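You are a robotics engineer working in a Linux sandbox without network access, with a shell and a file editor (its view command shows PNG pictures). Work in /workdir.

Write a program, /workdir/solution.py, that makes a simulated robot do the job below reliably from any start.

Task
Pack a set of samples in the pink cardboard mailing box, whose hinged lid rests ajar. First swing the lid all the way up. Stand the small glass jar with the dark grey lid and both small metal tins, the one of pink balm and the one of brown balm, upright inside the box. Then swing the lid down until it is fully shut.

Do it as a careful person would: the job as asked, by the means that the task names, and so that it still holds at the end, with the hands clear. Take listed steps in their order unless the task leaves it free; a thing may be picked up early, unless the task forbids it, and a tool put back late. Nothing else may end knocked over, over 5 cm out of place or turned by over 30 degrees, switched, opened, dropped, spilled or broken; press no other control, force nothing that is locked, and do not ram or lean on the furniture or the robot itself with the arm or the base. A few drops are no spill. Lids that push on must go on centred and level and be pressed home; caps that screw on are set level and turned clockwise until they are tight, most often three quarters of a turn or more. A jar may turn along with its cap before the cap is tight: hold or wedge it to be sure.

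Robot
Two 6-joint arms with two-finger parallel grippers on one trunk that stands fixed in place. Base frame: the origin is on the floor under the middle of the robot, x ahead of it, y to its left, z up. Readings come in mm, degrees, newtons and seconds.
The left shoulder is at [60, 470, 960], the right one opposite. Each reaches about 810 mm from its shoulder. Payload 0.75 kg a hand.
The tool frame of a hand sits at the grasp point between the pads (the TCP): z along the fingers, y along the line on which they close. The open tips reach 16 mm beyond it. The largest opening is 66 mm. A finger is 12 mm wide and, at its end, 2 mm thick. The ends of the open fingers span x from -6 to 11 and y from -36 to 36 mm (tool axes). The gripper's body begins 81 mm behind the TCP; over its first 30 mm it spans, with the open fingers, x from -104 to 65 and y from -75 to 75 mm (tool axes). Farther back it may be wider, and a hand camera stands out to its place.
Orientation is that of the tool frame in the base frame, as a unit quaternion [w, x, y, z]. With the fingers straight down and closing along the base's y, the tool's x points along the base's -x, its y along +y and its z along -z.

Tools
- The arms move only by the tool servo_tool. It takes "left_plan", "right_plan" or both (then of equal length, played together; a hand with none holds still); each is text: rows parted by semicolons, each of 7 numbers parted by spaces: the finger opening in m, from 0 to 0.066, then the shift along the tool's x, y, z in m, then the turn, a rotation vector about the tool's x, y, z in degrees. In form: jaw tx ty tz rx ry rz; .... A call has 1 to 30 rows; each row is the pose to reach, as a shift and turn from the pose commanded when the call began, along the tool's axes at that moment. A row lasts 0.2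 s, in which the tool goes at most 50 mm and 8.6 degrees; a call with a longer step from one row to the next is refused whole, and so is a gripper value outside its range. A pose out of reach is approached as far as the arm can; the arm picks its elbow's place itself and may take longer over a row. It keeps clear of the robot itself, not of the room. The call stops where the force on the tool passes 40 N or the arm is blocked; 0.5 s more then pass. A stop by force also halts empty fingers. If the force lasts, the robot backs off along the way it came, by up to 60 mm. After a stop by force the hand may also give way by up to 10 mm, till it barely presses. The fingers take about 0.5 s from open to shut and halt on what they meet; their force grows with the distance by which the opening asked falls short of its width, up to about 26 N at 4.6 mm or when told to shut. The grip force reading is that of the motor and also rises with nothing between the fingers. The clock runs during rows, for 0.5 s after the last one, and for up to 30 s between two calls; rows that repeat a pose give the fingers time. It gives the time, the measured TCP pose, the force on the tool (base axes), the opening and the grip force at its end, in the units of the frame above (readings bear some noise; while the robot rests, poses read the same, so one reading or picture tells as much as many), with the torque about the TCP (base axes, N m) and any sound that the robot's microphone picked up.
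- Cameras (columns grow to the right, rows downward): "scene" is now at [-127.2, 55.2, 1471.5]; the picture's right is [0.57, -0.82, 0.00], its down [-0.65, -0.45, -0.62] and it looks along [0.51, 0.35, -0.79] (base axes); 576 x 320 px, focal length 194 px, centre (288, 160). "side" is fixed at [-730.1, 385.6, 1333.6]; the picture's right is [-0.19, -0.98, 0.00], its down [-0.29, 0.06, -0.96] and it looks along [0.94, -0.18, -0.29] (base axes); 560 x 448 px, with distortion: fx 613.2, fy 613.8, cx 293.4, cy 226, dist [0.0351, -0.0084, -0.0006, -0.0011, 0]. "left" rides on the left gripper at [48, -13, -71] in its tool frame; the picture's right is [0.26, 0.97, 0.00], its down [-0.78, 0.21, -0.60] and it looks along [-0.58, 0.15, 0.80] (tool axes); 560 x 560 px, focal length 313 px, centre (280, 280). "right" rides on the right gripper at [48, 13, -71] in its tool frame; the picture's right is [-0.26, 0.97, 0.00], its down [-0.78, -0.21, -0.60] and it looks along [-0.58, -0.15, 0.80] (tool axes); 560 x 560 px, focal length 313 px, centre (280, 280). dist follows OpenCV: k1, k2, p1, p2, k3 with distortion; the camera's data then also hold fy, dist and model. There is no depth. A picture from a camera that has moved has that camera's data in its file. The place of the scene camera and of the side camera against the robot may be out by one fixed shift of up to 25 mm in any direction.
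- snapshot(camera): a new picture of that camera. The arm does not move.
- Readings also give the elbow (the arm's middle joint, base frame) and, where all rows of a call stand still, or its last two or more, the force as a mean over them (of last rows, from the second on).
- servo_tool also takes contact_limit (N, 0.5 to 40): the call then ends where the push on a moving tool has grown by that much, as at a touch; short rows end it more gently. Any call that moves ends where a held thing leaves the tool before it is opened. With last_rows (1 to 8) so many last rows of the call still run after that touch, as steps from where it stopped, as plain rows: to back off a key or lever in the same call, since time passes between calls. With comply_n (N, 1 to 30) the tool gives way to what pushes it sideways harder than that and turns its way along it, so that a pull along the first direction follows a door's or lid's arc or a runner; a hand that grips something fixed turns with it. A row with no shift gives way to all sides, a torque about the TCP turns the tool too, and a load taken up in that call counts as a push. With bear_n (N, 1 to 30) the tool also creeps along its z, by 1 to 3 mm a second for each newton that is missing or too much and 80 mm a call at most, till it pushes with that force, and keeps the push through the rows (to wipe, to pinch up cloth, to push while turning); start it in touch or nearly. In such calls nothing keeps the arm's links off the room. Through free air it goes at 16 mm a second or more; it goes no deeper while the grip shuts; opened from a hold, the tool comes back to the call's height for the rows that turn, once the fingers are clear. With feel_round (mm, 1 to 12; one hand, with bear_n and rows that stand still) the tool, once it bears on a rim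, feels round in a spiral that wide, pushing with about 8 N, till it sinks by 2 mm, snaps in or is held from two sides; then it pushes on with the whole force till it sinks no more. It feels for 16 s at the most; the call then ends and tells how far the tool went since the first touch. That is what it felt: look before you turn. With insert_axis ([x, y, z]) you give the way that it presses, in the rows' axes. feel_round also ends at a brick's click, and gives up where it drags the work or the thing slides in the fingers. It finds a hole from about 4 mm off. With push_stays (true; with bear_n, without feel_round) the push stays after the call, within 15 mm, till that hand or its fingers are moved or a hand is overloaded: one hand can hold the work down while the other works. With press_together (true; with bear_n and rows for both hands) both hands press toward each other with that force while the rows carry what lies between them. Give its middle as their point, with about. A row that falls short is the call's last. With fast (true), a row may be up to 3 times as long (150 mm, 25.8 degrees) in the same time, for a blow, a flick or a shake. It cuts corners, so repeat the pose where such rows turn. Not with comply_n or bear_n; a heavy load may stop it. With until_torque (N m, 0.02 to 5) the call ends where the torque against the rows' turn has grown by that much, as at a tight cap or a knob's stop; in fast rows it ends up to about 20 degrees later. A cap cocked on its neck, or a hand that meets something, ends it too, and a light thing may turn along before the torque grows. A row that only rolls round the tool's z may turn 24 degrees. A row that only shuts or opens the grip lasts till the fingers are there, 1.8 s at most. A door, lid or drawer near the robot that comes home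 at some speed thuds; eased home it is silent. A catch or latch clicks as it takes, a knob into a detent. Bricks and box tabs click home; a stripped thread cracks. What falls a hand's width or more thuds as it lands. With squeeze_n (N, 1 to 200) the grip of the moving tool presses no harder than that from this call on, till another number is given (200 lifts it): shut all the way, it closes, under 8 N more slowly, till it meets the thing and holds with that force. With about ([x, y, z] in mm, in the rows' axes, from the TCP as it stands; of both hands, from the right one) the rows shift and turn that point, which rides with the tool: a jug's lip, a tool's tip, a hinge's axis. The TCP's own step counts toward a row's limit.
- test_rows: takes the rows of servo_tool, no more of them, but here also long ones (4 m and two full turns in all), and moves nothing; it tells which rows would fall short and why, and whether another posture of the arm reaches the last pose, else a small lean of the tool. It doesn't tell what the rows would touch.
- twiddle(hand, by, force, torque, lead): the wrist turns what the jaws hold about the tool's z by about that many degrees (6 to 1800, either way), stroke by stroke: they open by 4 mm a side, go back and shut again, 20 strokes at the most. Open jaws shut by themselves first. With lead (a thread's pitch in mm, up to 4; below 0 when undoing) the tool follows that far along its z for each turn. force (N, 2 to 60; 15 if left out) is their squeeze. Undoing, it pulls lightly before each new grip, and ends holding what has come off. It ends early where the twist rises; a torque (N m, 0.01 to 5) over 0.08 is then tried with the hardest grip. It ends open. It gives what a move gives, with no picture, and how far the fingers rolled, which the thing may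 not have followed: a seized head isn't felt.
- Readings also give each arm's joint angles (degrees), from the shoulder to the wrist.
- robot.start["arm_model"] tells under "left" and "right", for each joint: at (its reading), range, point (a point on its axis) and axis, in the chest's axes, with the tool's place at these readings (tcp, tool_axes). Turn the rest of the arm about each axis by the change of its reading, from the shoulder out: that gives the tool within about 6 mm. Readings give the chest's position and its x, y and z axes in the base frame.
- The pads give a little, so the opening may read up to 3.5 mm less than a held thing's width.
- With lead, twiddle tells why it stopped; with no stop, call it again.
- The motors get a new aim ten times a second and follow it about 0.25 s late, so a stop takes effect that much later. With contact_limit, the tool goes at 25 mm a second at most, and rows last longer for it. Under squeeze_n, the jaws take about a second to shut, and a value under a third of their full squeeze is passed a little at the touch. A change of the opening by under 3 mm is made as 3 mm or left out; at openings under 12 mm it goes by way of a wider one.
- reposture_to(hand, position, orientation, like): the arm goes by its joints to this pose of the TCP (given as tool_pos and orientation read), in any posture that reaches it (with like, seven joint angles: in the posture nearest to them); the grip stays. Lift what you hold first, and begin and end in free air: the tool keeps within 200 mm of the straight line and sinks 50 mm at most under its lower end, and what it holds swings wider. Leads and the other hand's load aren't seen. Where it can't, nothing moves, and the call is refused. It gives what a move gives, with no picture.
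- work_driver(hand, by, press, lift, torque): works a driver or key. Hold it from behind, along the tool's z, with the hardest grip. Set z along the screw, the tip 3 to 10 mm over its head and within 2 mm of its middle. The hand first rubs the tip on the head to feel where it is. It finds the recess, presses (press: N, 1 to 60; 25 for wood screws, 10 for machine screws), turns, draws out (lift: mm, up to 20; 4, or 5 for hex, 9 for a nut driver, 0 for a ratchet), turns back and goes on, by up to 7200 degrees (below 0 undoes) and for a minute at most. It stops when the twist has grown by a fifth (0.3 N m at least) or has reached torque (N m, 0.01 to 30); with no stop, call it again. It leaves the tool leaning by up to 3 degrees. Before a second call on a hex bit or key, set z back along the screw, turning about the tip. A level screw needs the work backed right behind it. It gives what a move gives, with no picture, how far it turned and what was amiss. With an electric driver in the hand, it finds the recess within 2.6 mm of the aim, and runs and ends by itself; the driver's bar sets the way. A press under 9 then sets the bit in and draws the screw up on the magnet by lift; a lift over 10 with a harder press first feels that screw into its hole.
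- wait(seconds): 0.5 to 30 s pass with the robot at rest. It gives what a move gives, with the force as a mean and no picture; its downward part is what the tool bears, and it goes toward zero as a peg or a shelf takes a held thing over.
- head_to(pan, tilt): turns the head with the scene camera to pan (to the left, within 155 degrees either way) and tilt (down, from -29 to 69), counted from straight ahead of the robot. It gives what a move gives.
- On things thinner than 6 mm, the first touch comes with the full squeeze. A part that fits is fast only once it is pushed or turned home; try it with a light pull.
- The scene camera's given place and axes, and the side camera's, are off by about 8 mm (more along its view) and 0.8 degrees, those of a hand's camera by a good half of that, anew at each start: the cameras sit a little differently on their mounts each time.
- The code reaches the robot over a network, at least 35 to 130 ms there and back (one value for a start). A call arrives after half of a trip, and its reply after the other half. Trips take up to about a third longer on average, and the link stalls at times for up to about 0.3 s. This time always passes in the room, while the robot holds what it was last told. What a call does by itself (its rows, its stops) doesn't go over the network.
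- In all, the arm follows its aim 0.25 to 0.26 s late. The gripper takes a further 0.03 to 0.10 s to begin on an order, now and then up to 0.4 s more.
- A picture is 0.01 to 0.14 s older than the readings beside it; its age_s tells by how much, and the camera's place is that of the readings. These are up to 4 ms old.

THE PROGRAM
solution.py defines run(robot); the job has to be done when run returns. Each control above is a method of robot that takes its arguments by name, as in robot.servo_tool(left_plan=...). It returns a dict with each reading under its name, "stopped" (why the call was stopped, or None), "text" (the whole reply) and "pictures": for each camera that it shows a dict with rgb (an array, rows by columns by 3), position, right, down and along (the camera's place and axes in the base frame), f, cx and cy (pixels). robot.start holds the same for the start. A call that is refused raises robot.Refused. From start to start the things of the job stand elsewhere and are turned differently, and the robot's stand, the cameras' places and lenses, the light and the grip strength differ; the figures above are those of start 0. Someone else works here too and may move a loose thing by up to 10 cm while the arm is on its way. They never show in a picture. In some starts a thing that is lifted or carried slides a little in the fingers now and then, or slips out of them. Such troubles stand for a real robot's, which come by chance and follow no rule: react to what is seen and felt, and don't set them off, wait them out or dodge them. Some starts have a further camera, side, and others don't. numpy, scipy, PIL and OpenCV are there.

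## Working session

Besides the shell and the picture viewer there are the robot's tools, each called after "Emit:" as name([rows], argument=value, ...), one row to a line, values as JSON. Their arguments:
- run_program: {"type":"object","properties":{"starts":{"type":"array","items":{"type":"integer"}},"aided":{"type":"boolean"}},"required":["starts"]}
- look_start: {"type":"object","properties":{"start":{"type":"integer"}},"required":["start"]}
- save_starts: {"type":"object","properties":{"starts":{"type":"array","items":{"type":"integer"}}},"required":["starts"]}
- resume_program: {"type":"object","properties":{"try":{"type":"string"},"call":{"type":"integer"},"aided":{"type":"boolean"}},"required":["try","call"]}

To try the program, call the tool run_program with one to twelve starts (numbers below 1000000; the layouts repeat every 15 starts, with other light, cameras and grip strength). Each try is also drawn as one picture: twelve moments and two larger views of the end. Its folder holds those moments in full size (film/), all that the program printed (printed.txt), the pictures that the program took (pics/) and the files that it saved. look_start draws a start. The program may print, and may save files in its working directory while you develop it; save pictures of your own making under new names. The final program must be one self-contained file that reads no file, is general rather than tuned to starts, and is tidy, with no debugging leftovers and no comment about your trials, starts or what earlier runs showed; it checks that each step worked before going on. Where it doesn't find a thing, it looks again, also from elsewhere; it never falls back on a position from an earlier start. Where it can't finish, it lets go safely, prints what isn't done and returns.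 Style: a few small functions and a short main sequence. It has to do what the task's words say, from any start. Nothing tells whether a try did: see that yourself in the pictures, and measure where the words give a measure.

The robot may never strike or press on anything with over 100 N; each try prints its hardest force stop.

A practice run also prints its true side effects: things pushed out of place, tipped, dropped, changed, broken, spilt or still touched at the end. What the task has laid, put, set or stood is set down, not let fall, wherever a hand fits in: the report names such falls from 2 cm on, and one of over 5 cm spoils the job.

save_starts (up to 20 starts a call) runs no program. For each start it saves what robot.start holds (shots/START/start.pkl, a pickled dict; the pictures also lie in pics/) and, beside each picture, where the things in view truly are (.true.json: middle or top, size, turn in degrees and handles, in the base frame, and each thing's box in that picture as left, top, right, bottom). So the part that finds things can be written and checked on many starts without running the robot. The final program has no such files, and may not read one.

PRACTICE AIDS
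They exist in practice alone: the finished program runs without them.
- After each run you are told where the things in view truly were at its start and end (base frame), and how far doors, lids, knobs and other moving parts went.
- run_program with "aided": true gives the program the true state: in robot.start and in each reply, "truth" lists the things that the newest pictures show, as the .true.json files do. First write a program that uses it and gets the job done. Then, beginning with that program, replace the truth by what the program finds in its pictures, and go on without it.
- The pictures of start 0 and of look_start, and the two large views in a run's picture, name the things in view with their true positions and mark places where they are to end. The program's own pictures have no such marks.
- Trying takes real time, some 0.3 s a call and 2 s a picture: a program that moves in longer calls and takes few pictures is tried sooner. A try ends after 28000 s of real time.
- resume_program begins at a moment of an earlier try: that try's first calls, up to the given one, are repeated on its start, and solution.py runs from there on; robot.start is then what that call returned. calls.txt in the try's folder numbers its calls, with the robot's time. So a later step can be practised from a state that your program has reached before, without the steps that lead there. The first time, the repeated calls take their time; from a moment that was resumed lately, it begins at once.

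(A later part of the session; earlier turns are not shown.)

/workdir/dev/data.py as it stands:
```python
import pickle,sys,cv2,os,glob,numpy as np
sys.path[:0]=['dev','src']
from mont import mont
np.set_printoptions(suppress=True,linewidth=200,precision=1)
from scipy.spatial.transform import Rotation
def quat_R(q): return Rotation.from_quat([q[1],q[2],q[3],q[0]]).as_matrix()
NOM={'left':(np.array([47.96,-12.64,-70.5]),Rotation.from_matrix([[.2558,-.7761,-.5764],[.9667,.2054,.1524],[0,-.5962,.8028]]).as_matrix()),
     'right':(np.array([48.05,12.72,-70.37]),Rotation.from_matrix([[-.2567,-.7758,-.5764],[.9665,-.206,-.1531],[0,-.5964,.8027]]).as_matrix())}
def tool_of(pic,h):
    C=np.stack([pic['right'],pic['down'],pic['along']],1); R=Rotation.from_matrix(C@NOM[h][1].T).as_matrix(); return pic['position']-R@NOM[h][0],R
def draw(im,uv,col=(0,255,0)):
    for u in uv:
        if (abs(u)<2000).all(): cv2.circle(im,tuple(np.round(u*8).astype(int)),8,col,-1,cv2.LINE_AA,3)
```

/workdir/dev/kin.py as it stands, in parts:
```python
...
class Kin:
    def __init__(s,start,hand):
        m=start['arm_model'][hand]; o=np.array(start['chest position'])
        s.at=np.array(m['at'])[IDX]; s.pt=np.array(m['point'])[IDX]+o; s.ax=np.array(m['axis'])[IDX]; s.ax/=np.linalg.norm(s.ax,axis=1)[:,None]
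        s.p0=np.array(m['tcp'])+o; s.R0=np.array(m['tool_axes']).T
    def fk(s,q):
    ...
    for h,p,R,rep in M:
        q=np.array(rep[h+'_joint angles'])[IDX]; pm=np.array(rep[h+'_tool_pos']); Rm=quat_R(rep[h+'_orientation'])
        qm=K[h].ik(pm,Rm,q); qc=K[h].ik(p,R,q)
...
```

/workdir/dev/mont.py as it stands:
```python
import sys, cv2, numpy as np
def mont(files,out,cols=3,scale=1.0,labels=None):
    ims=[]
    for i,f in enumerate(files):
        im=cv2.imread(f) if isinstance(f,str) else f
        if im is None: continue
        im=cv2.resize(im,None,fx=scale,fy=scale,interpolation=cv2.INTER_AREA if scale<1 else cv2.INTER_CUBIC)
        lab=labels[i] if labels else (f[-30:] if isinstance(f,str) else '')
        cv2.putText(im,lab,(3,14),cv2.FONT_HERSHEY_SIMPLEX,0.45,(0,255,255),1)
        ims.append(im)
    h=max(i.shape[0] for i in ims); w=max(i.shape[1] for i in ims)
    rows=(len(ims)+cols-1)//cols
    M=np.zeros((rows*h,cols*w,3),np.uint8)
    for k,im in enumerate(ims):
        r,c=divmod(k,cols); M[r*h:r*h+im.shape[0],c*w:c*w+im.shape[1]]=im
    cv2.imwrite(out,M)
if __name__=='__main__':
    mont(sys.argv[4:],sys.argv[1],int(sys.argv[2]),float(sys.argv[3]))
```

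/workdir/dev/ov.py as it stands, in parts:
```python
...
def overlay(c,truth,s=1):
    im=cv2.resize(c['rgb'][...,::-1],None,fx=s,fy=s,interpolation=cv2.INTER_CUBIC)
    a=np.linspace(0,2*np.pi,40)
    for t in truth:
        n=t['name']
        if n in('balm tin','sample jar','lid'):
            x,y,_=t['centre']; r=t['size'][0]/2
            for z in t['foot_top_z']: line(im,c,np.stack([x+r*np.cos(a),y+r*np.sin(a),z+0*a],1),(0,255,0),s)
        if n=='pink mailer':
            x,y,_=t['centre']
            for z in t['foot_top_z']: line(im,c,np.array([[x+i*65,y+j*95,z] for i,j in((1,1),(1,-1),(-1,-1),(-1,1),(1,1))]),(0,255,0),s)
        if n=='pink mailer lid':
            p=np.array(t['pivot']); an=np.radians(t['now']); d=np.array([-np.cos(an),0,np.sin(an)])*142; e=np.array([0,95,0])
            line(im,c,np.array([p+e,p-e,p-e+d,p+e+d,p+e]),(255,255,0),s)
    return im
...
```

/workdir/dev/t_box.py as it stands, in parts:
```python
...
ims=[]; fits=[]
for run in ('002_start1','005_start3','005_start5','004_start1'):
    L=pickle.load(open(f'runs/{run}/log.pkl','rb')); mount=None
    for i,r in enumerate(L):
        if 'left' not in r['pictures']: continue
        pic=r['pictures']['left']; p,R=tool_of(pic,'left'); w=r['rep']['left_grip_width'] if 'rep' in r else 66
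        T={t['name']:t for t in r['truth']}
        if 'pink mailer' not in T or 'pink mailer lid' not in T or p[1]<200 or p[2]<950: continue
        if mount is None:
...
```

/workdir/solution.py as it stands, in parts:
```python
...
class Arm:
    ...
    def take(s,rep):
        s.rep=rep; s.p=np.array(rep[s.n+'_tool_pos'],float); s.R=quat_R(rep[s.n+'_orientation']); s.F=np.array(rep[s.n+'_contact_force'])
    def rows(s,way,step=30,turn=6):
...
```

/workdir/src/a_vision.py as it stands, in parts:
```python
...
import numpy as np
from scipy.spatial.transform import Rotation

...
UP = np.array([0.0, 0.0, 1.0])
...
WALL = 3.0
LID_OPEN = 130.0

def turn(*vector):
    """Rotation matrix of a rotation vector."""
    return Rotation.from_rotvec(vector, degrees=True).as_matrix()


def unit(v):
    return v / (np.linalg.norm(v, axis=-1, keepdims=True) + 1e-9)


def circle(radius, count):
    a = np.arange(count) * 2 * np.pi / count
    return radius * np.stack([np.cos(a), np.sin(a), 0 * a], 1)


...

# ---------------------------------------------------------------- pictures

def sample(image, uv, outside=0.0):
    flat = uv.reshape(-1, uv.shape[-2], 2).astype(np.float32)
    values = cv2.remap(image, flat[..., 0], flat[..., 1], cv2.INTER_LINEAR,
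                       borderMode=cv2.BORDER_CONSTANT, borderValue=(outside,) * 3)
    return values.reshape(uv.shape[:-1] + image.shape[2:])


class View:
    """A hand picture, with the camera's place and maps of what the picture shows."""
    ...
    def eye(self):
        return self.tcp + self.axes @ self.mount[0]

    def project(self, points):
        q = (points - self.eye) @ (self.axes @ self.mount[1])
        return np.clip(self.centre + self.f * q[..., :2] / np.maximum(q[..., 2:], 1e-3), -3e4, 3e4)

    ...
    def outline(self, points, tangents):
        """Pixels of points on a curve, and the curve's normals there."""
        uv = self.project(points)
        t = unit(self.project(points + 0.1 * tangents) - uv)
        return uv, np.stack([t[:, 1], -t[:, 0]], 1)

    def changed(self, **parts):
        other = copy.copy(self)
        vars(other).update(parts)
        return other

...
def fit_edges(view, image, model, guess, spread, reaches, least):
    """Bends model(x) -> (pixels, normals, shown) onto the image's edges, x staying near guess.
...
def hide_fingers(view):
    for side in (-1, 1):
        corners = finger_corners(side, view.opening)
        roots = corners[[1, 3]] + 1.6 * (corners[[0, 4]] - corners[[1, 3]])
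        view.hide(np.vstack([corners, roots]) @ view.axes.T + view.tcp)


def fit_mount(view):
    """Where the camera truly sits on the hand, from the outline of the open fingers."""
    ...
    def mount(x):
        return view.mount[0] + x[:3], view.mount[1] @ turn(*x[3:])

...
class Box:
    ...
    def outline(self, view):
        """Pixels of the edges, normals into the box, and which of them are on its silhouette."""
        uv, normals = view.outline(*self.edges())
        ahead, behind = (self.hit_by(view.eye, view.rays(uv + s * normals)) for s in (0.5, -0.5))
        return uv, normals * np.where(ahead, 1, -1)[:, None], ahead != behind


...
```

View /workdir/dev/m1.png

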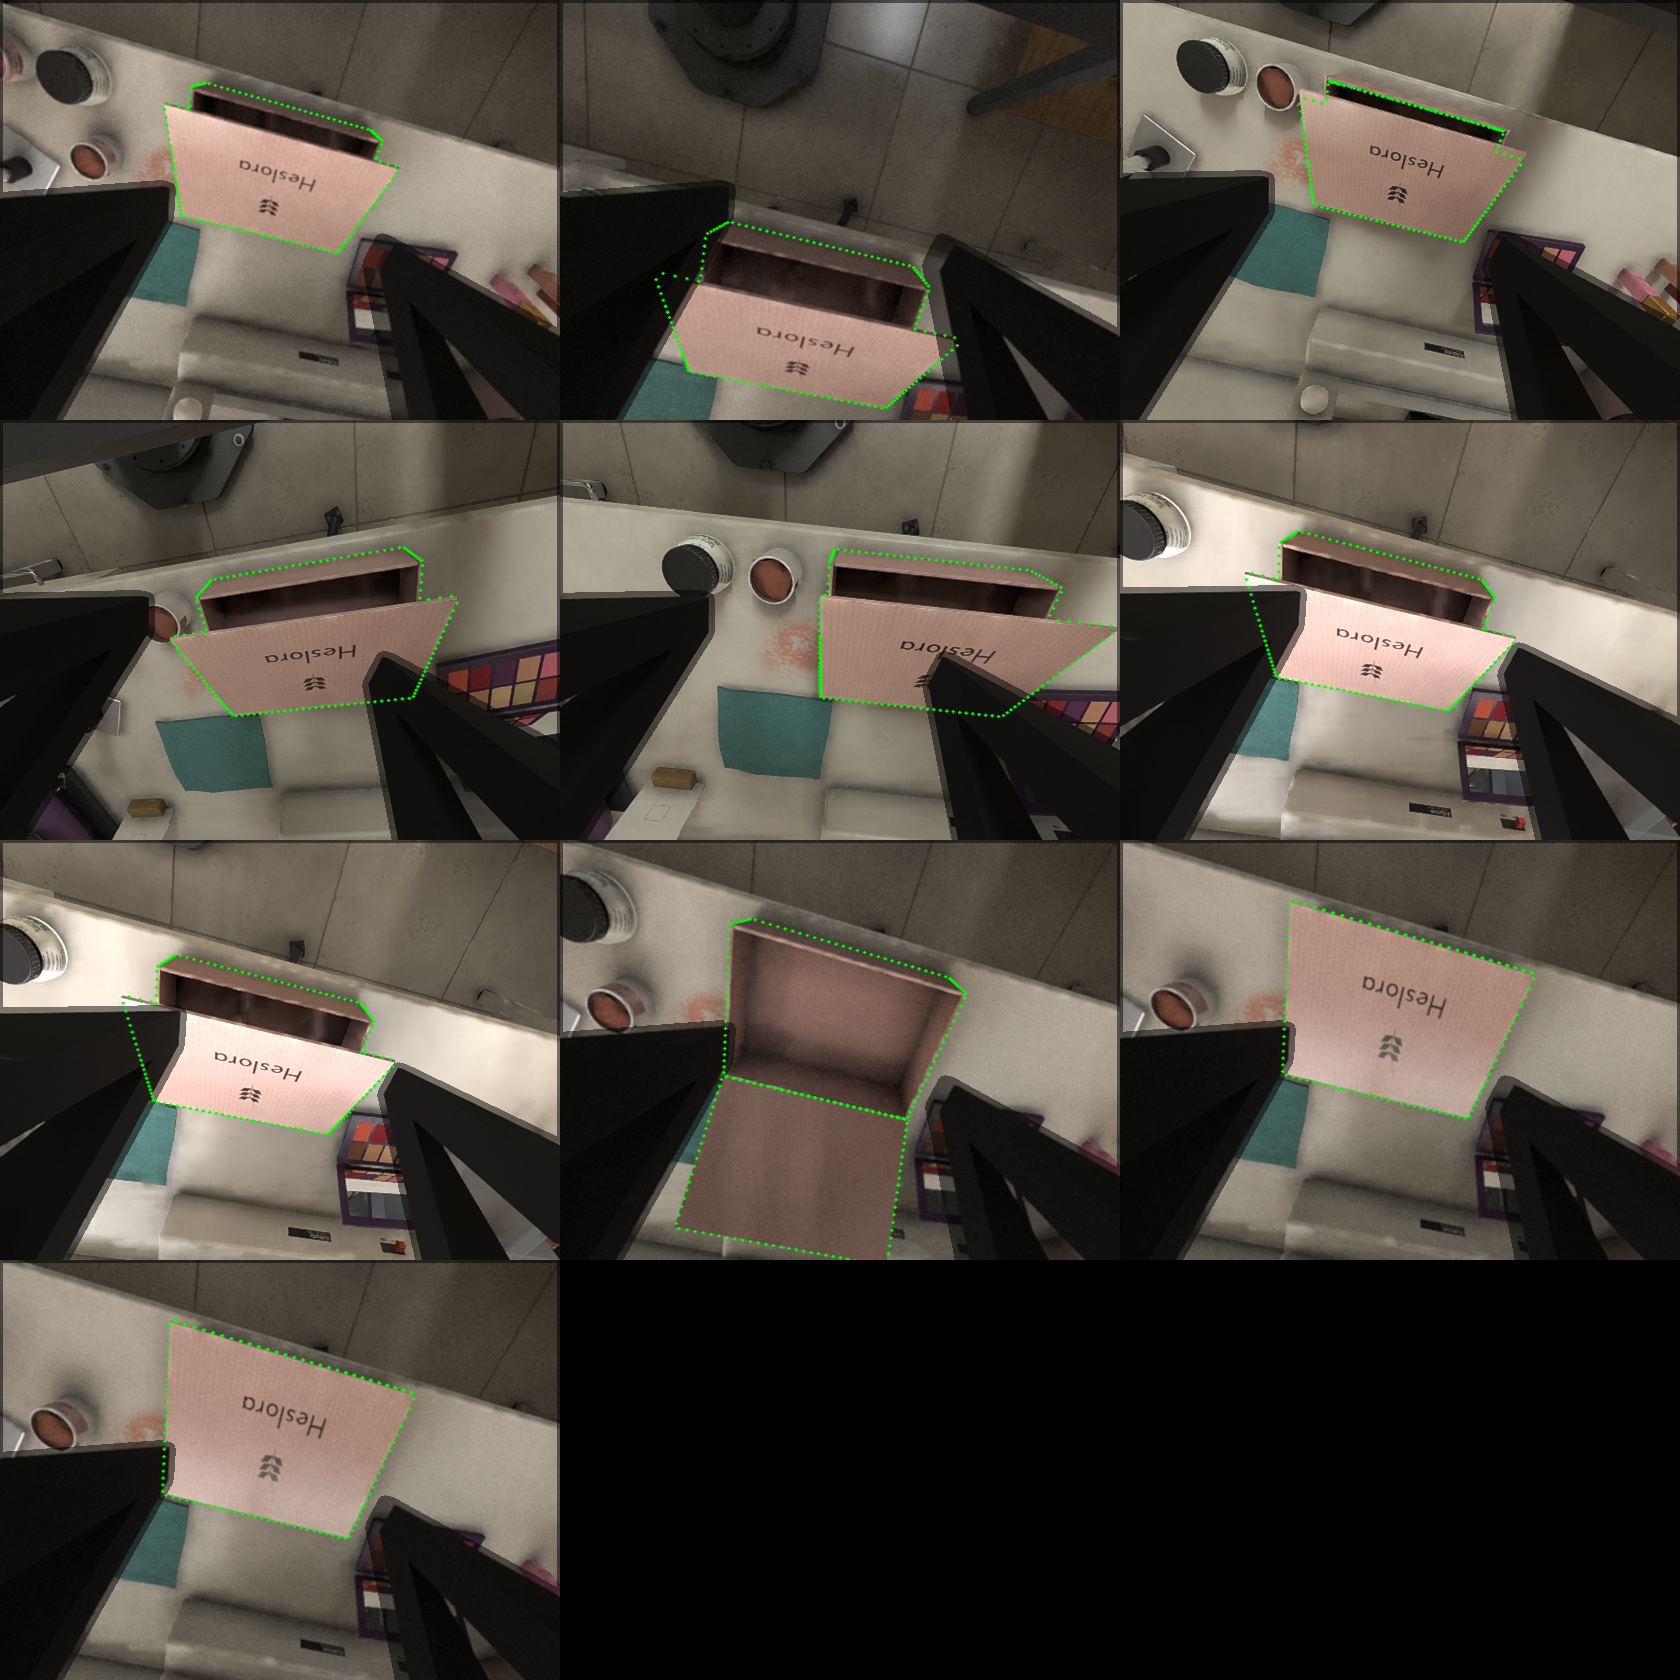

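```bash
cd /workdir; cat > src/b_items.py <<'E'


# ---------------------------------------------------------------- the samples

@dataclass(frozen=True)
class Sample:
    name: str
    radius: float
    height: float
    face: float             # radius of the dark circle on top: the lid, or the tin's mouth
    skirt: float            # how far that dark part runs down the side
    slot: tuple             # its place in the box


JAR = Sample("glass jar", 26.0, 51.0, 22.0, 12.0, (0, 0))
BROWN_TIN = Sample("tin of brown balm", 21.0, 42.0, 19.0, 0.0, (0, 0))
PINK_TIN = Sample("tin of pink balm", 21.0, 42.0, 19.0, 0.0, (0, 0))
RING = circle(1.0, 48)


def fit_face(view, thing, guess):
    """The middle of a standing sample's top near guess, how well it fits, and on how many points."""
    def model(x):
        tilted = view.changed(axes=turn(x[3], x[4], 0) @ view.axes)
        near_side = RING @ (tilted.eye - x[:3]) > thing.face
        points = x[:3] + thing.face * RING - thing.skirt * near_side[:, None] * UP
        uv, normals = tilted.outline(points, np.cross(UP, RING))
        return uv, -normals, True

    size = thing.face * view.f / np.linalg.norm(view.eye - guess)
    reaches = np.maximum(np.round(size * np.array([0.3, 0.2, 0.12, 0.08])), 3)
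    x, quality, count = fit_edges(view, view.light, model, [*guess, 0, 0], [20, 20, 12, 2, 2], reaches, 0.08)
    return x, quality, count
E
cat > dev/t_item.py <<'E'
from data import *
exec(open('src/a_vision.py').read()+open('src/b_items.py').read())
np.set_printoptions(precision=2)
def truth_items(tr):
    out=[]; b=[t for t in tr if t['name']=='pink mailer']
    for t in tr:
        if t['name']=='sample jar': out.append((JAR,np.array([*t['centre'][:2],801.])))
        if t['name']=='balm tin': out.append((BROWN_TIN if t['centre'][1]>100 else PINK_TIN,np.array([*t['centre'][:2],792.])))
    return out
ims=[]
for run in ('004_start1','005_start3','005_start5'):
    L=pickle.load(open(f'runs/{run}/log.pkl','rb')); mount={}
    for h in('left','right'):
        vs=[View(r['pictures'][h],*tool_of(r['pictures'][h],h),NOM[h],66) for i,r in enumerate(L) if h in r['pictures'] and (r['rep'][h+'_grip_width']>65 if 'rep' in r else i<10)][:5]
        if vs: mount[h],q=fit_mount(vs[0].changed(light=np.mean([v.light for v in vs],0))); print('mount',mount[h][0]-NOM[h][0],q)
    for i,r in enumerate(L):
      for h in mount:
        if h not in r['pictures']: continue
        pic=r['pictures'][h]; p,R=tool_of(pic,h); w=r['rep'][h+'_grip_width'] if 'rep' in r else 66
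        if w<65: continue
        v=View(pic,p,R,mount[h],w); hide_fingers(v)
        for th,c in truth_items(r['truth']):
            if np.linalg.norm((c-p)[:2])>90: continue
            if th is JAR and run=='004_start1' and i>13: c=p+[0,0,15]
            g=np.mgrid[-24:25:2,-24:25:2,0:1].reshape(3,-1).T[:,None]+c
            sc=np.clip(sample(v.light,v.project(g+RING*(th.face+3)))-sample(v.light,v.project(g+RING*(th.face-3))),0,.5).mean(1)
            x,q,n=fit_face(v,th,g[sc.argmax(),0])
            vt=v.changed(axes=turn(x[3],x[4],0)@R); uv=vt.project(x[:3]+np.vstack([RING*5,RING*10,RING*14]))
            print(run,i,h[0],th.name[-10:],'tcp z %.0f'%p[2],'err',x[:3]-c,'tilt',x[3:],'q %.2f'%q,n,'red/yel/light',np.array([np.median(sample(m,uv)) for m in(v.red,v.yellow,v.light)]),'in tool',vt.axes.T@(x[:3]-p))
E
python3 dev/t_item.py
```

```text
mount [-0.78  0.73  3.82] 1.0
004_start1 2 l glass jar tcp z 927 err [ 0.49  0.92 -0.22] tilt [-0.76  0.1 ] q 0.94 48 red/yel/light [-0.02 -0.06  4.15] in tool [ 58.15  63.35 117.9 ]
004_start1 2 l  pink balm tcp z 927 err [ 1.34  2.69 -1.11] tilt [-0.17  0.44] q 1.00 48 red/yel/light [ 0.49 -0.2   4.79] in tool [ 21.41  -0.28 134.5 ]
004_start1 3 l glass jar tcp z 833 err [-3.96 -2.51  4.13] tilt [-0.71 -0.2 ] q 0.58 26 red/yel/light [-0.02 -0.05  4.56] in tool [47.02 58.55 19.29]
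004_start1 3 l  pink balm tcp z 833 err [-1.32 -0.42 -0.2 ] tilt [-0.91  0.83] q 1.00 48 red/yel/light [ 0.5  -0.19  4.8 ] in tool [10.11 -2.31 39.98]
004_start1 5 l glass jar tcp z 910 err [ -2. -24.   0.] tilt [0. 0.] q 0.00 6 red/yel/light [0. 0. 0.] in tool [ 65.96 -74.52  99.92]
004_start1 5 l brown balm tcp z 910 err [ 0.85  2.56 -2.84] tilt [-0.46  0.2 ] q 1.00 48 red/yel/light [0.36 0.1  4.36] in tool [ 17.33   1.59 119.79]
004_start1 6 l glass jar tcp z 834 err [  0. -16.   0.] tilt [0. 0.] q 0.00 6 red/yel/light [0. 0. 0.] in tool [ 60.73 -65.38  22.17]
004_start1 6 l brown balm tcp z 834 err [-1.14 -0.48 -1.13] tilt [-1.15  0.44] q 1.00 48 red/yel/light [0.35 0.1  4.39] in tool [10.78 -0.58 41.83]
004_start1 8 l glass jar tcp z 914 err [ 1.71  5.33 -2.88] tilt [-0.03  0.14] q 0.94 48 red/yel/light [-0.02 -0.05  3.94] in tool [ 19.35   2.19 114.06]
004_start1 8 l  pink balm tcp z 914 err [ 2.37  1.84 -3.87] tilt [-1.07  0.21] q 1.00 48 red/yel/light [ 0.49 -0.2   4.83] in tool [-53.57  -9.57 136.04]
004_start1 8 l brown balm tcp z 914 err [ 4.18  2.61 -2.62] tilt [-1.14 -0.17] q 1.00 48 red/yel/light [0.36 0.11 4.41] in tool [ 18.39  84.06 121.97]
004_start1 9 l glass jar tcp z 839 err [-0.6   3.46 -2.22] tilt [1.22 0.62] q 0.96 48 red/yel/light [-0.01 -0.04  3.79] in tool [ 9.54 -3.56 38.99]
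004_start1 9 l  pink balm tcp z 839 err [-0.36  0.76 -1.36] tilt [-1.58  0.58] q 1.00 48 red/yel/light [ 0.49 -0.2   4.81] in tool [-62.25 -15.59  61.48]
004_start1 9 l brown balm tcp z 839 err [ 0.62  0.2  -0.79] tilt [-1.88 -0.05] q 1.00 41 red/yel/light [0.36 0.11 4.39] in tool [ 8.89 77.   47.05]
004_start1 10 l glass jar tcp z 834 err [-1.16  3.55 -2.32] tilt [1.5  0.63] q 0.94 48 red/yel/light [-0.01 -0.04  3.73] in tool [ 8.06 -1.68 34.58]
004_start1 10 l  pink balm tcp z 834 err [-0.93  0.7  -1.65] tilt [-1.53  0.56] q 1.00 48 red/yel/light [ 0.49 -0.19  4.77] in tool [-63.92 -13.73  57.25]
004_start1 10 l brown balm tcp z 834 err [-0.08  0.41 -0.34] tilt [-1.71 -0.26] q 1.00 37 red/yel/light [0.36 0.12 4.34] in tool [ 7.38 78.63 42.44]
004_start1 11 l glass jar tcp z 788 err [-1.39  0.87 -2.24] tilt [2.74 3.03] q 0.83 48 red/yel/light [-0.   -0.02  3.73] in tool [ -0.61  -2.44 -10.97]
004_start1 11 l  pink balm tcp z 788 err [-1.62  0.2  -1.18] tilt [-1.53  0.39] q 0.92 48 red/yel/light [ 0.48 -0.19  4.72] in tool [-73.15 -14.69  11.4 ]
004_start1 11 l brown balm tcp z 788 err [-24.26  -8.46   0.09] tilt [0. 0.] q 0.14 7 red/yel/light [ 0.01 -0.02  3.48] in tool [-6.26 53.88 -2.9 ]
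004_start1 13 l glass jar tcp z 787 err [-1.21  0.87 -2.27] tilt [2.64 2.63] q 0.81 48 red/yel/light [-0.01 -0.02  3.72] in tool [ -0.99  -0.15 -11.26]
004_start1 13 l  pink balm tcp z 787 err [-1.5   0.22 -1.32] tilt [-1.52  0.41] q 0.90 48 red/yel/light [ 0.49 -0.19  4.74] in tool [-73.01 -14.65  11.45]
004_start1 13 l brown balm tcp z 787 err [-24.08 -18.19   0.78] tilt [0.2  0.12] q 0.33 15 red/yel/light [ 0.01 -0.02  3.4 ] in tool [-15.94  52.39  -2.44]
004_start1 14 l glass jar tcp z 847 err [-2.4   8.9  -3.66] tilt [ 4.99 -2.18] q 0.43 44 red/yel/light [-0.   -0.01  3.7 ] in tool [  8.58  -0.49 -11.82]
004_start1 14 l  pink balm tcp z 847 err [19.79 -3.53  0.89] tilt [-0.12  0.03] q 0.21 48 red/yel/light [-0.01 -0.02  3.84] in tool [-80.55  13.24  65.15]
004_start1 14 l brown balm tcp z 847 err [1.44 1.   0.22] tilt [-1.65 -0.37] q 1.00 36 red/yel/light [0.37 0.11 4.43] in tool [ 1.24 87.61 53.77]
004_start1 15 l glass jar tcp z 860 err [-1.43 -0.18 -7.75] tilt [1.08 0.22] q 0.46 48 red/yel/light [-0.   -0.03  4.62] in tool [ 0.25 -0.5  -7.37]
004_start1 17 l glass jar tcp z 858 err [-1.23 -0.13 -8.02] tilt [0.91 1.48] q 0.42 48 red/yel/light [-0.   -0.03  4.71] in tool [ 0.16 -0.46 -7.07]
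004_start1 19 l glass jar tcp z 856 err [-2.5  21.47  4.57] tilt [-0.07 -0.37] q 0.19 36 red/yel/light [0.16 0.01 4.3 ] in tool [  6.05  19.29 -21.01]
004_start1 20 l glass jar tcp z 937 err [-11.62  18.67  -1.9 ] tilt [-0.37  0.2 ] q 0.11 38 red/yel/light [0.16 0.01 4.4 ] in tool [ 15.14  13.39 -15.7 ]
004_start1 28 l glass jar tcp z 1014 err [17.48 28.95 -9.4 ] tilt [ 0.09 -0.46] q 0.29 31 red/yel/light [ 0.01 -0.    4.27] in tool [-17.56  28.94  -5.42]
mount [-3.19  5.68  4.52] 1.0
mount [-2.9  -0.84 10.  ] 1.0
005_start3 0 r  pink balm tcp z 1107 err [ 1.12  4.05 -3.52] tilt [-0.09 -0.09] q 1.00 48 red/yel/light [ 0.5  -0.2   4.86] in tool [-14.15 -30.28 318.84]
005_start3 1 r  pink balm tcp z 897 err [0.3  2.98 0.96] tilt [-0.16 -0.02] q 0.98 48 red/yel/light [ 0.5  -0.19  4.75] in tool [  3.8  -44.07 104.85]
005_start3 8 l brown balm tcp z 1015 err [ 8.99 18.74 -6.41] tilt [-0.67 -0.03] q 1.00 48 red/yel/light [0.36 0.09 4.38] in tool [-50.81 -46.88 228.72]
005_start3 9 l glass jar tcp z 1014 err [ 8.8  19.63 -4.9 ] tilt [-0.23  0.29] q 1.00 48 red/yel/light [-0.   -0.04  3.83] in tool [-39.7  -39.24 216.83]
005_start3 9 l brown balm tcp z 1014 err [ 9.79 19.5  -1.11] tilt [-0.36  0.13] q 1.00 48 red/yel/light [0.36 0.09 4.33] in tool [-27.52  32.05 222.73]
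005_start3 10 l glass jar tcp z 1014 err [11.5  15.97  1.54] tilt [-0.28  0.23] q 0.98 48 red/yel/light [ 0.   -0.05  3.73] in tool [  4.26  46.01 213.54]
005_start3 11 l glass jar tcp z 937 err [ 6.27 12.   -1.96] tilt [-0.55  0.32] q 0.98 48 red/yel/light [-0.   -0.05  3.83] in tool [ -3.43 -19.52 138.35]
005_start3 11 l brown balm tcp z 937 err [ 6.45 10.64  3.4 ] tilt [-1.    0.42] q 1.00 48 red/yel/light [0.36 0.1  4.34] in tool [  8.8   51.17 142.01]
005_start3 12 l glass jar tcp z 900 err [ 3.56 10.01 -1.38] tilt [-0.21  0.33] q 0.92 48 red/yel/light [-0.   -0.05  3.93] in tool [  0.7  -18.17 101.  ]
005_start3 12 l brown balm tcp z 900 err [4.38 7.24 3.63] tilt [-1.35  0.39] q 1.00 48 red/yel/light [0.37 0.1  4.4 ] in tool [ 12.67  52.17 102.91]
mount [-3.85 -1.16 -1.69] 0.9908256880733946
mount [ 0.   -1.11 -3.3 ] 0.9636363636363636
005_start5 9 l glass jar tcp z 1014 err [ 2.59 -1.96 -1.44] tilt [0.03 0.1 ] q 1.00 48 red/yel/light [-0.03 -0.07  4.35] in tool [-36.79 -60.68 213.43]
005_start5 10 l glass jar tcp z 1012 err [-0.82 -3.93 -0.87] tilt [-0.02  0.13] q 1.00 48 red/yel/light [-0.03 -0.07  4.23] in tool [ 19.26  25.84 211.7 ]
005_start5 11 l glass jar tcp z 933 err [ 0.25 -3.15 -0.47] tilt [-0.13  0.06] q 0.96 48 red/yel/light [-0.03 -0.07  4.29] in tool [  1.22 -37.06 131.31]
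005_start5 12 l glass jar tcp z 899 err [-1.35 -2.6   0.51] tilt [0.   0.28] q 0.94 48 red/yel/light [-0.03 -0.08  4.33] in tool [  2.43 -33.06  97.72]
```

```bash
cd /workdir
cat > src/d_arm.py <<'E'


# ---------------------------------------------------------------- an arm

class Trouble(Exception):
    """A step did not go as planned."""


def tool(heading=0.0, lean=0.0):
    """Tool axes with the fingers down, then leaning forward; the camera looks along heading."""
    return turn(0, 0, heading) @ turn(0, -lean, 0) @ np.diag([-1.0, 1.0, -1.0])


def angle_between(a, b):
    return np.degrees(Rotation.from_matrix(a.T @ b).magnitude())


def heading_of(vector):
    return math.degrees(math.atan2(vector[1], vector[0]))


def spread_poses(poses, speed):
    """One pose for each 0.2 s along the path, with a gentle start and end."""
    points, axes = np.array([p for p, _ in poses]), [a for _, a in poses]
    lengths = [max(np.linalg.norm(points[i + 1] - points[i]), 5 * angle_between(*axes[i:i + 2]), 0.01)
               for i in range(len(poses) - 1)]
    marks = np.r_[0, np.cumsum(lengths)]
    share = np.linspace(0, 1, math.ceil(marks[-1] / (0.2 * speed)) + 2)[1:]
    at = np.minimum(marks[-1] * share ** 2 * (3 - 2 * share), marks[-1])
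    return list(zip(np.stack([np.interp(at, marks, c) for c in points.T], 1),
                    Slerp(marks, Rotation.from_matrix(axes))(at).as_matrix()))


class Arm:
    JOINTS = [0, 1, 3, 4, 5, 6]
    # How far friction leaves each joint from its command, after it has moved up and down.
    LAG = np.array([[-0.2, -0.1, -0.1, -0.15, -0.2, -0.25], [0.2, 1.6, 1.0, 0.15, 0.25, 0.2]])

    def __init__(self, robot, hand):
        self.robot, self.hand, self.side = robot, hand, 1 if hand == "left" else -1
        model, chest = robot.start["arm_model"][hand], np.array(robot.start["chest position"])
        self.zero, self.limits, self.pivots, self.hinges = (
            np.array(model[key])[self.JOINTS] for key in ("at", "range", "point", "axis"))
        self.pivots, self.hinges = self.pivots + chest, unit(self.hinges)
        self.zero_pose = model["tcp"] + chest, np.transpose(model["tool_axes"])
        self.shoulder, self.lag, self.jaw = self.pivots[1], self.LAG.copy(), OPEN
        self.read(robot.start)
        self.command = self.tcp, self.axes
        picture = robot.start["pictures"][hand]
        camera = np.stack([picture[key] for key in ("right", "down", "along")], 1)
        self.given_mount = self.axes.T @ (picture["position"] - self.tcp), self.axes.T @ camera
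        self.mount, self.backdrops = self.given_mount, []

    def read(self, reply):
        self.tcp = np.array(reply[self.hand + "_tool_pos"], float)
        self.axes = Rotation.from_quat(np.roll(reply[self.hand + "_orientation"], -1)).as_matrix()
        self.joints = np.array(reply[self.hand + "_joint angles"])[self.JOINTS]
        self.opening = reply[self.hand + "_grip_width"]

    def forward(self, joints):
        """The tool's place and axes at these joint angles, and the arm's Jacobian."""
        turns = Rotation.from_rotvec(self.hinges * (joints - self.zero)[:, None], degrees=True).as_matrix()
        axes, shift, hinges, pivots = np.eye(3), np.zeros(3), [], []
        for hinge, pivot, step in zip(self.hinges, self.pivots, turns):
            hinges.append(axes @ hinge)
            pivots.append(axes @ pivot + shift)
            axes, shift = axes @ step, axes @ (pivot - step @ pivot) + shift
        tcp = axes @ self.zero_pose[0] + shift
        return tcp, axes @ self.zero_pose[1], np.hstack([np.cross(hinges, tcp - pivots), hinges]).T

    def inverse(self, tcp, axes, joints):
        """Joint angles for a pose, found from the given ones on; None if it is out of reach."""
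        for _ in range(40):
            place, turned, jacobian = self.forward(joints)
            error = np.r_[tcp - place, Rotation.from_matrix(axes @ turned.T).as_rotvec()]
            if np.abs(error[:3]).max() < 0.02 and np.abs(error[3:]).max() < 2e-4:
                return joints
            step = np.degrees(np.linalg.lstsq(jacobian, error, rcond=None)[0])
            joints = np.clip(joints + step * min(1, 20 / np.abs(step).max()), *self.limits.T)
        return None

    def reaches(self, tcp, axes):
        """Whether the wrist can get to this pose with the elbow still a little bent."""
        upper, fore = np.linalg.norm(self.pivots[[2, 4]] - self.pivots[[1, 2]], axis=1)
        wrist = tcp - axes[:, 2] * np.linalg.norm(self.zero_pose[0] - self.pivots[4])
        return np.linalg.norm(wrist - self.shoulder) < upper + fore - 20

    def settle_at(self, tcp):
        """Gives the arm a whole pose, so that its command is known again."""
        quaternion = np.roll(Rotation.from_matrix(self.axes).as_quat(), 1)
        command = np.array(tcp), self.axes
        self.read(self.robot.reposture_to(hand=self.hand, position=command[0].tolist(),
                                          orientation=quaternion.tolist()))
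        self.command = command

    def play(self, commands):
        for first in range(0, len(commands), 30):
            (tcp, axes), part = self.command, commands[first:first + 30]
            rows = [np.r_[self.jaw / 1000, axes.T @ (p - tcp) / 1000,
                          Rotation.from_matrix(axes.T @ a).as_rotvec(degrees=True)] for p, a in part]
            plan = ";".join(" ".join(f"{value:.5f}" for value in row) for row in rows)
            reply = self.robot.servo_tool(**{self.hand + "_plan": plan})
            self.read(reply)
            self.command = part[-1]
            if reply["stopped"]:
                self.settle_at(self.tcp)
                raise Trouble(f"the {self.hand} arm was stopped: {reply['stopped']}")

    def move(self, *poses, speed=110.0, pressing=False):
        """Moves through (place, axes) poses, leading each joint by what friction holds back."""
        begin = joints = self.inverse(self.tcp, self.axes, self.joints)
        lag, commands = joints - self.inverse(*self.command, joints), [self.command]
        for pose in spread_poses([(self.tcp, self.axes), *poses], speed):
            before, joints = joints, self.inverse(*pose, joints)
            if joints is None:
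                raise Trouble(f"the {self.hand} arm cannot reach {np.round(pose[0])}")
            lag = np.clip(lag - 10 * (joints - before), *self.lag)
            command = self.forward(joints - lag)[:2]
            if (np.linalg.norm(command[0] - commands[-1][0]) > 48
                    or angle_between(command[1], commands[-1][1]) > 8.3):
                commands += spread_poses([commands[-1], command], 120)[:-1]
            commands.append(command)
        self.play(commands[1:] + commands[-1:])
        if not pressing:
            ended = self.inverse(self.tcp, self.axes, self.joints)
            for edge, way in enumerate((1, -1)):
                moved = (way * (ended - begin) > 0.2) & (lag == self.lag[edge])
                seen = np.clip(ended - joints + lag, self.LAG[edge] - 0.8, self.LAG[edge] + 0.8)
                self.lag[edge, moved] = seen[moved]
            self.lag.sort(axis=0)

    def grip(self, opening):
        self.jaw = opening
        self.play([self.command] * 2)

    def look(self):
        """A picture from the hand, with the fingers left out; the first few also place the camera."""
        picture = self.robot.snapshot(camera=self.hand)["pictures"][self.hand]
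        view = View(picture, self.tcp, self.axes, self.given_mount, self.opening)
        if self.opening > OPEN - 1 and len(self.backdrops) < 6:
            self.backdrops.append(view.light)
            mount, quality = fit_mount(view.changed(light=np.mean(self.backdrops, 0)))
            if quality > 0.6:
                self.mount = mount
        view.mount = self.mount
        hide_fingers(view)
        return view

    def vantage(self, spot, height):
        """A pose at this height with spot in view: above it, or as near as the arm reaches."""
        outward = unit((spot - self.shoulder) * [1, 1, 0])
        for back in range(0, 600, 10):
            tcp = np.r_[(spot - back * outward)[:2], height]
            axes = tool(min(back / 100, 1) * heading_of(outward) - 15 * self.side)
            if self.reaches(tcp, axes):
                return tcp, axes
        raise Trouble(f"the {self.hand} arm finds no view of {np.round(spot)}")
E
sed -i 's/^from scipy.spatial.transform import Rotation$/from scipy.spatial.transform import Rotation, Slerp/; s/^LID_OPEN = 130.0/LID_OPEN = 130.0\nOPEN = 66.0/' src/a_vision.py
cat > dev/tail.py <<'E'


# ---- DEV TAIL
import pickle, time
np.set_printoptions(suppress=True, linewidth=200, precision=1)
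LOG=[]; TRUE={}; LINES=[]
def dbg(*a): LINES.append(' '.join(str(x) for x in a))
class Spy:
    def __init__(s,r): s.r=r; s.start=r.start; s.Refused=r.Refused; s.n=0; s.seen={}; s.note(r.start)
    def note(s,rep):
        for t in rep.get('truth',[]):
            n=t['name']
            if n=='balm tin':
                c=np.array(t['centre']); old=[k for k in TRUE if k.startswith('tin')]; both=[u for u in rep['truth'] if u['name']==n]
                n='tin%d'%both.index(t) if len(both)==2 and len(old)<2 else (min(old,key=lambda k:np.linalg.norm(TRUE[k][0]-c)) if len(old)==2 else None)
                if n is None: continue
            elif n=='pink mailer lid': TRUE['lid']=t['now']; continue
            elif n not in('pink mailer','sample jar'): continue
            v=(np.array(t['centre']),t.get('yaw'),t.get('tilt'))
            if n not in TRUE or np.abs(TRUE[n][0]-v[0]).max()>1.5 or abs(TRUE[n][2]-v[2])>3: dbg('      TRUE',n,*v); TRUE[n]=v
    def __getattr__(s,name):
        def call(**k):
            rep=getattr(s.r,name)(**k); s.n+=1; s.note(rep)
            if rep['stopped'] or 'heard' in rep['text']: dbg('   !! call',s.n,name,rep['stopped'],[l for l in rep['text'].split('\n') if 'heard' in l])
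            s.last=rep; return rep
        return call
_move,_look=Arm.move,Arm.look
def move(s,*p,**k):
    try: _move(s,*p,**k)
    finally: dbg('   #%d %s to'%(s.robot.n,s.hand[0]),p[-1][0],'h%.0f'%heading_of(np.cross(p[-1][1][:,1],UP)),'err',s.tcp-p[-1][0],'%.1f'%angle_between(s.axes,p[-1][1]),'w',s.opening,'lid',TRUE.get('lid'))
def look(s):
    v=_look(s); rep=s.robot.last; pic=dict(rep['pictures'][s.hand]); pic['rgb']=cv2.imencode('.png',pic['rgb'])[1]
    LOG.append(dict(n=s.robot.n,hand=s.hand,pic=pic,tcp=s.tcp,axes=s.axes,mount=s.mount,opening=s.opening,truth=rep.get('truth'),true=dict(TRUE))); dbg('   #%d look %d'%(s.robot.n,len(LOG)-1)); return v
Arm.move,Arm.look=move,look
_run=run
def run(robot):
    try: _run(Spy(robot))
    finally:
        pickle.dump(LOG,open('log.pkl','wb')); open('dbg.txt','w').write('\n'.join(LINES)+'\n')
E
cat >> dev/data.py <<'E'
def load(run):
    L=pickle.load(open(glob.glob(f'runs/{run}/log.pkl')[0],'rb'))
    for r in L: r['pic']['rgb']=cv2.imdecode(r['pic']['rgb'],1)
    return L
E
cat src/a_vision.py src/b_items.py src/d_arm.py > solution.py; cat >> solution.py <<'E'
def run(robot):
    L,R=Arm(robot,'left'),Arm(robot,'right')
    R.settle_at(np.r_[R.tcp[:2],1090]); L.settle_at(L.tcp)
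    b=np.array([t for t in robot.start['truth'] if t['name']=='pink mailer'][0]['centre'])
    for y in range(0,-241,-40):
        R.move(R.vantage(np.array([b[0]-70,y,0]),1080)); R.look()
    R.move((np.array([300,-470,1090.]),tool()))
    for y in range(270,-130,-35):
        L.move(L.vantage(np.array([b[0]-50,y,0]),990)); L.look()
    L.settle_at(L.tcp); dbg(L.tcp-L.command[0],L.lag,L.mount[0]-L.given_mount[0])
    L.move((np.array([b[0]-40,110,900.]),tool(-50,10)))
    for d in ([0,0,-40],[3,0,-10],[-3,2,-10],[0,-4,0],[0,0,30],[0,0,5],[2,2,0],[0,0,-5],[0,0,60]):
        L.move((L.tcp+d,tool(-50,10)),speed=50)
E
cat dev/tail.py >> solution.py
```

```text
(no output)
```

Emit:
run_program(starts=[7,9], aided=true)

```text
start 7: the program crashed; ended at 0 s after 1 calls; force stops 0; side effects: none; picture: runs/006_start7/film.png
truly, at the start (base frame, mm): pink mailer lid middle [403.0, 330.0, 847.0], turned to 29.3 degrees (shut 0.0, open 130.0); sample jar middle [360.0, 110.0, 774.0], turned -90.0 degrees; pink mailer inside top [400.0, 330.0, 753.0], turned -90.0 degrees; balm tin middle [369.0, -122.0, 771.0], turned 26.0 degrees; balm tin middle [471.0, 109.0, 771.0], turned 86.0 degrees; airbrush air slider middle [504.0, 17.0, 864.0], slid to 0.0 (shut 0.0, open 18.0); lid middle [360.0, 110.0, 795.0], turned -90.0 degrees; airbrush middle [471.0, 25.0, 814.0], turned -120.0 degrees; glass cleaner spray trigger middle [430.0, -253.0, 975.0], turned to -0.0 degrees (shut 0.0, open 20.0); air hose middle [471.0, -89.0, 763.0]; airbrush holder middle [480.0, 20.0, 767.0], turned -120.0 degrees; airbrush compressor power switch middle [596.0, -111.0, 898.0], slid to 0.0 (shut 0.0, open 18.0); glass cleaner spray middle [430.0, -290.0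, 885.0], turned -90.0 degrees; pink mailer middle [400.0, 330.0, 780.0], turned -90.0 degrees; airbrush compressor vent valve middle [643.0, -150.0, 939.0], turned to 0.0 degrees (shut 0.0, open 90.0); eye shadow palette lid middle [556.0, 546.0, 805.0], turned to 105.0 degrees (shut 0.0, open 125.0)
truly, at the end (base frame, mm): pink mailer lid middle [403.0, 330.0, 847.0], turned to 29.3 degrees (shut 0.0, open 130.0); sample jar middle [360.0, 110.0, 774.0], turned -90.0 degrees; pink mailer inside top [400.0, 330.0, 753.0], turned -90.0 degrees; balm tin middle [369.0, -122.0, 771.0], turned 26.0 degrees; balm tin middle [471.0, 109.0, 771.0], turned 86.0 degrees; airbrush air slider middle [504.0, 17.0, 864.0], slid to 0.0 (shut 0.0, open 18.0); lid middle [360.0, 110.0, 795.0], turned -90.0 degrees; airbrush middle [471.0, 25.0, 814.0], turned -120.0 degrees; glass cleaner spray trigger middle [430.0, -253.0, 975.0], turned to -0.0 degrees (shut 0.0, open 20.0); air hose middle [471.0, -89.0, 763.0]; airbrush holder middle [480.0, 20.0, 767.0], turned -120.0 degrees; airbrush compressor power switch middle [596.0, -111.0, 898.0], slid to 0.0 (shut 0.0, open 18.0); glass cleaner spray middle [430.0, -290.0, 885.0], turned -90.0 degrees; pink mailer middle [400.0, 330.0, 780.0], turned -90.0 degrees; airbrush compressor vent valve middle [643.0, -150.0, 939.0], turned to 0.0 degrees (shut 0.0, open 90.0); eye shadow palette lid middle [556.0, 546.0, 805.0], turned to 105.0 degrees (shut 0.0, open 125.0)
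truly, parts that move: pink mailer lid turns from 0 (shut) to 130 (open) degrees: 29.3 at the start, 29.3 to 29.3 on the way, 29.3 at the end; airbrush air slider slides from 0 (shut) to 18 (open) mm: 0 at the start, 0 to 0 on the way, 0 at the end; glass cleaner spray trigger turns from 0 (shut) to 20 (open) degrees: -0 at the start, -0 to -0 on the way, -0 at the end; airbrush compressor power switch slides from 0 (shut) to 18 (open) mm: 0 at the start, 0 to 0 on the way, 0 at the end; airbrush compressor vent valve turns from 0 (shut) to 90 (open) degrees: 0 at the start, 0 to 0 on the way, 0 at the end; eye shadow palette lid turns from 0 (shut) to 125 (open) degrees: 105 at the start, 105 to 105 on the way, 105 at the end
Traceback (most recent call last):
  File "solution.py", line 493, in run
    try: _run(Spy(robot))
         ~~~~^^^^^^^^^^^^
  File "solution.py", line 446, in run
    R.settle_at(np.r_[R.tcp[:2],1090]); L.settle_at(L.tcp)
    ~~~~~~~~~~~^^^^^^^^^^^^^^^^^^^^^^^
  File "solution.py", line 378, in settle_at
    self.read(self.robot.reposture_to(hand=self.hand, position=command[0].tolist(),
              ~~~~~~~~~~~~~~~~~~~~~~~^^^^^^^^^^^^^^^^^^^^^^^^^^^^^^^^^^^^^^^^^^^^^^
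  File "solution.py", line 479, in call
    rep=getattr(s.r,name)(**k); s.n+=1; s.note(rep)
Refused: it found no way there; nothing moved

start 9: the program ran to its end; ended at 58 s after 52 calls; force stops 0; side effects: none; picture: runs/006_start9/film.png
truly, at the start (base frame, mm): pink mailer lid middle [453.0, 330.0, 847.0], turned to 29.3 degrees (shut 0.0, open 130.0); sample jar middle [410.0, 110.0, 774.0], turned -90.0 degrees; pink mailer inside top [450.0, 330.0, 753.0], turned -90.0 degrees; balm tin middle [410.0, -30.0, 771.0], turned -90.0 degrees; balm tin middle [497.0, 191.0, 771.0], turned 66.0 degrees; glass cleaner spray trigger middle [480.0, -253.0, 975.0], turned to -0.0 degrees (shut 0.0, open 20.0); glass cleaner spray middle [480.0, -290.0, 885.0], turned -90.0 degrees; card reader middle [530.0, -460.0, 761.0], turned -78.0 degrees; pink mailer middle [450.0, 330.0, 780.0], turned -90.0 degrees; lid middle [410.0, 110.0, 795.0], turned -90.0 degrees; eye shadow palette lid middle [606.0, 546.0, 805.0], turned to 105.0 degrees (shut 0.0, open 125.0); eye shadow palette middle [550.0, 540.0, 756.0], turned -84.0 degrees; airbrush compressor vent valve middle [693.0, -150.0, 939.0], turned to 0.0 degrees (shut 0.0, open 90.0)
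truly, at the end (base frame, mm): pink mailer lid middle [453.0, 330.0, 847.0], turned to 29.3 degrees (shut 0.0, open 130.0); sample jar middle [410.0, 110.0, 774.0], turned -90.0 degrees; pink mailer inside top [450.0, 330.0, 753.0], turned -90.0 degrees; balm tin middle [410.0, -30.0, 771.0], turned -90.0 degrees; balm tin middle [497.0, 191.0, 771.0], turned 66.0 degrees; lid middle [410.0, 110.0, 795.0], turned -90.0 degrees; airbrush middle [521.0, 25.0, 814.0], turned -120.0 degrees; airbrush air slider middle [554.0, 17.0, 864.0], slid to 0.0 (shut 0.0, open 18.0); airbrush holder middle [530.0, 20.0, 767.0], turned -120.0 degrees; pink mailer middle [450.0, 330.0, 780.0], turned -90.0 degrees; air hose middle [521.0, -89.0, 763.0]; microfibre cloth middle [635.0, 167.0, 753.0], its own corners [[562.0, 246.0, 754.0], [558.0, 99.0, 753.0], [705.0, 91.0, 755.0], [709.0, 238.0, 754.0]], 100% lying open; glass cleaner spray trigger middle [480.0, -253.0, 975.0], turned to -0.0 degrees (shut 0.0, open 20.0); airbrush compressor power switch middle [646.0, -111.0, 898.0], slid to 0.0 (shut 0.0, open 18.0); glass cleaner spray middle [480.0, -290.0, 885.0], turned -90.0 degrees; spray test board middle [748.0, 10.0, 816.0], turned -90.0 degrees
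truly, parts that move: pink mailer lid turns from 0 (shut) to 130 (open) degrees: 29.3 at the start, 29.3 to 29.3 on the way, 29.3 at the end; glass cleaner spray trigger turns from 0 (shut) to 20 (open) degrees: -0 at the start, -0 to -0 on the way, -0 at the end; eye shadow palette lid turns from 0 (shut) to 125 (open) degrees: 105 at the start, 105 to 105 on the way, 105 at the end; airbrush compressor vent valve turns from 0 (shut) to 90 (open) degrees: 0 at the start, 0 to 0 on the way, 0 at the end; airbrush air slider slides from 0 (shut) to 18 (open) mm: 0 at the start, 0 to 0 on the way, 0 at the end; airbrush compressor power switch slides from 0 (shut) to 18 (open) mm: 0 at the start, 0 to 0 on the way, 0 at the end
```

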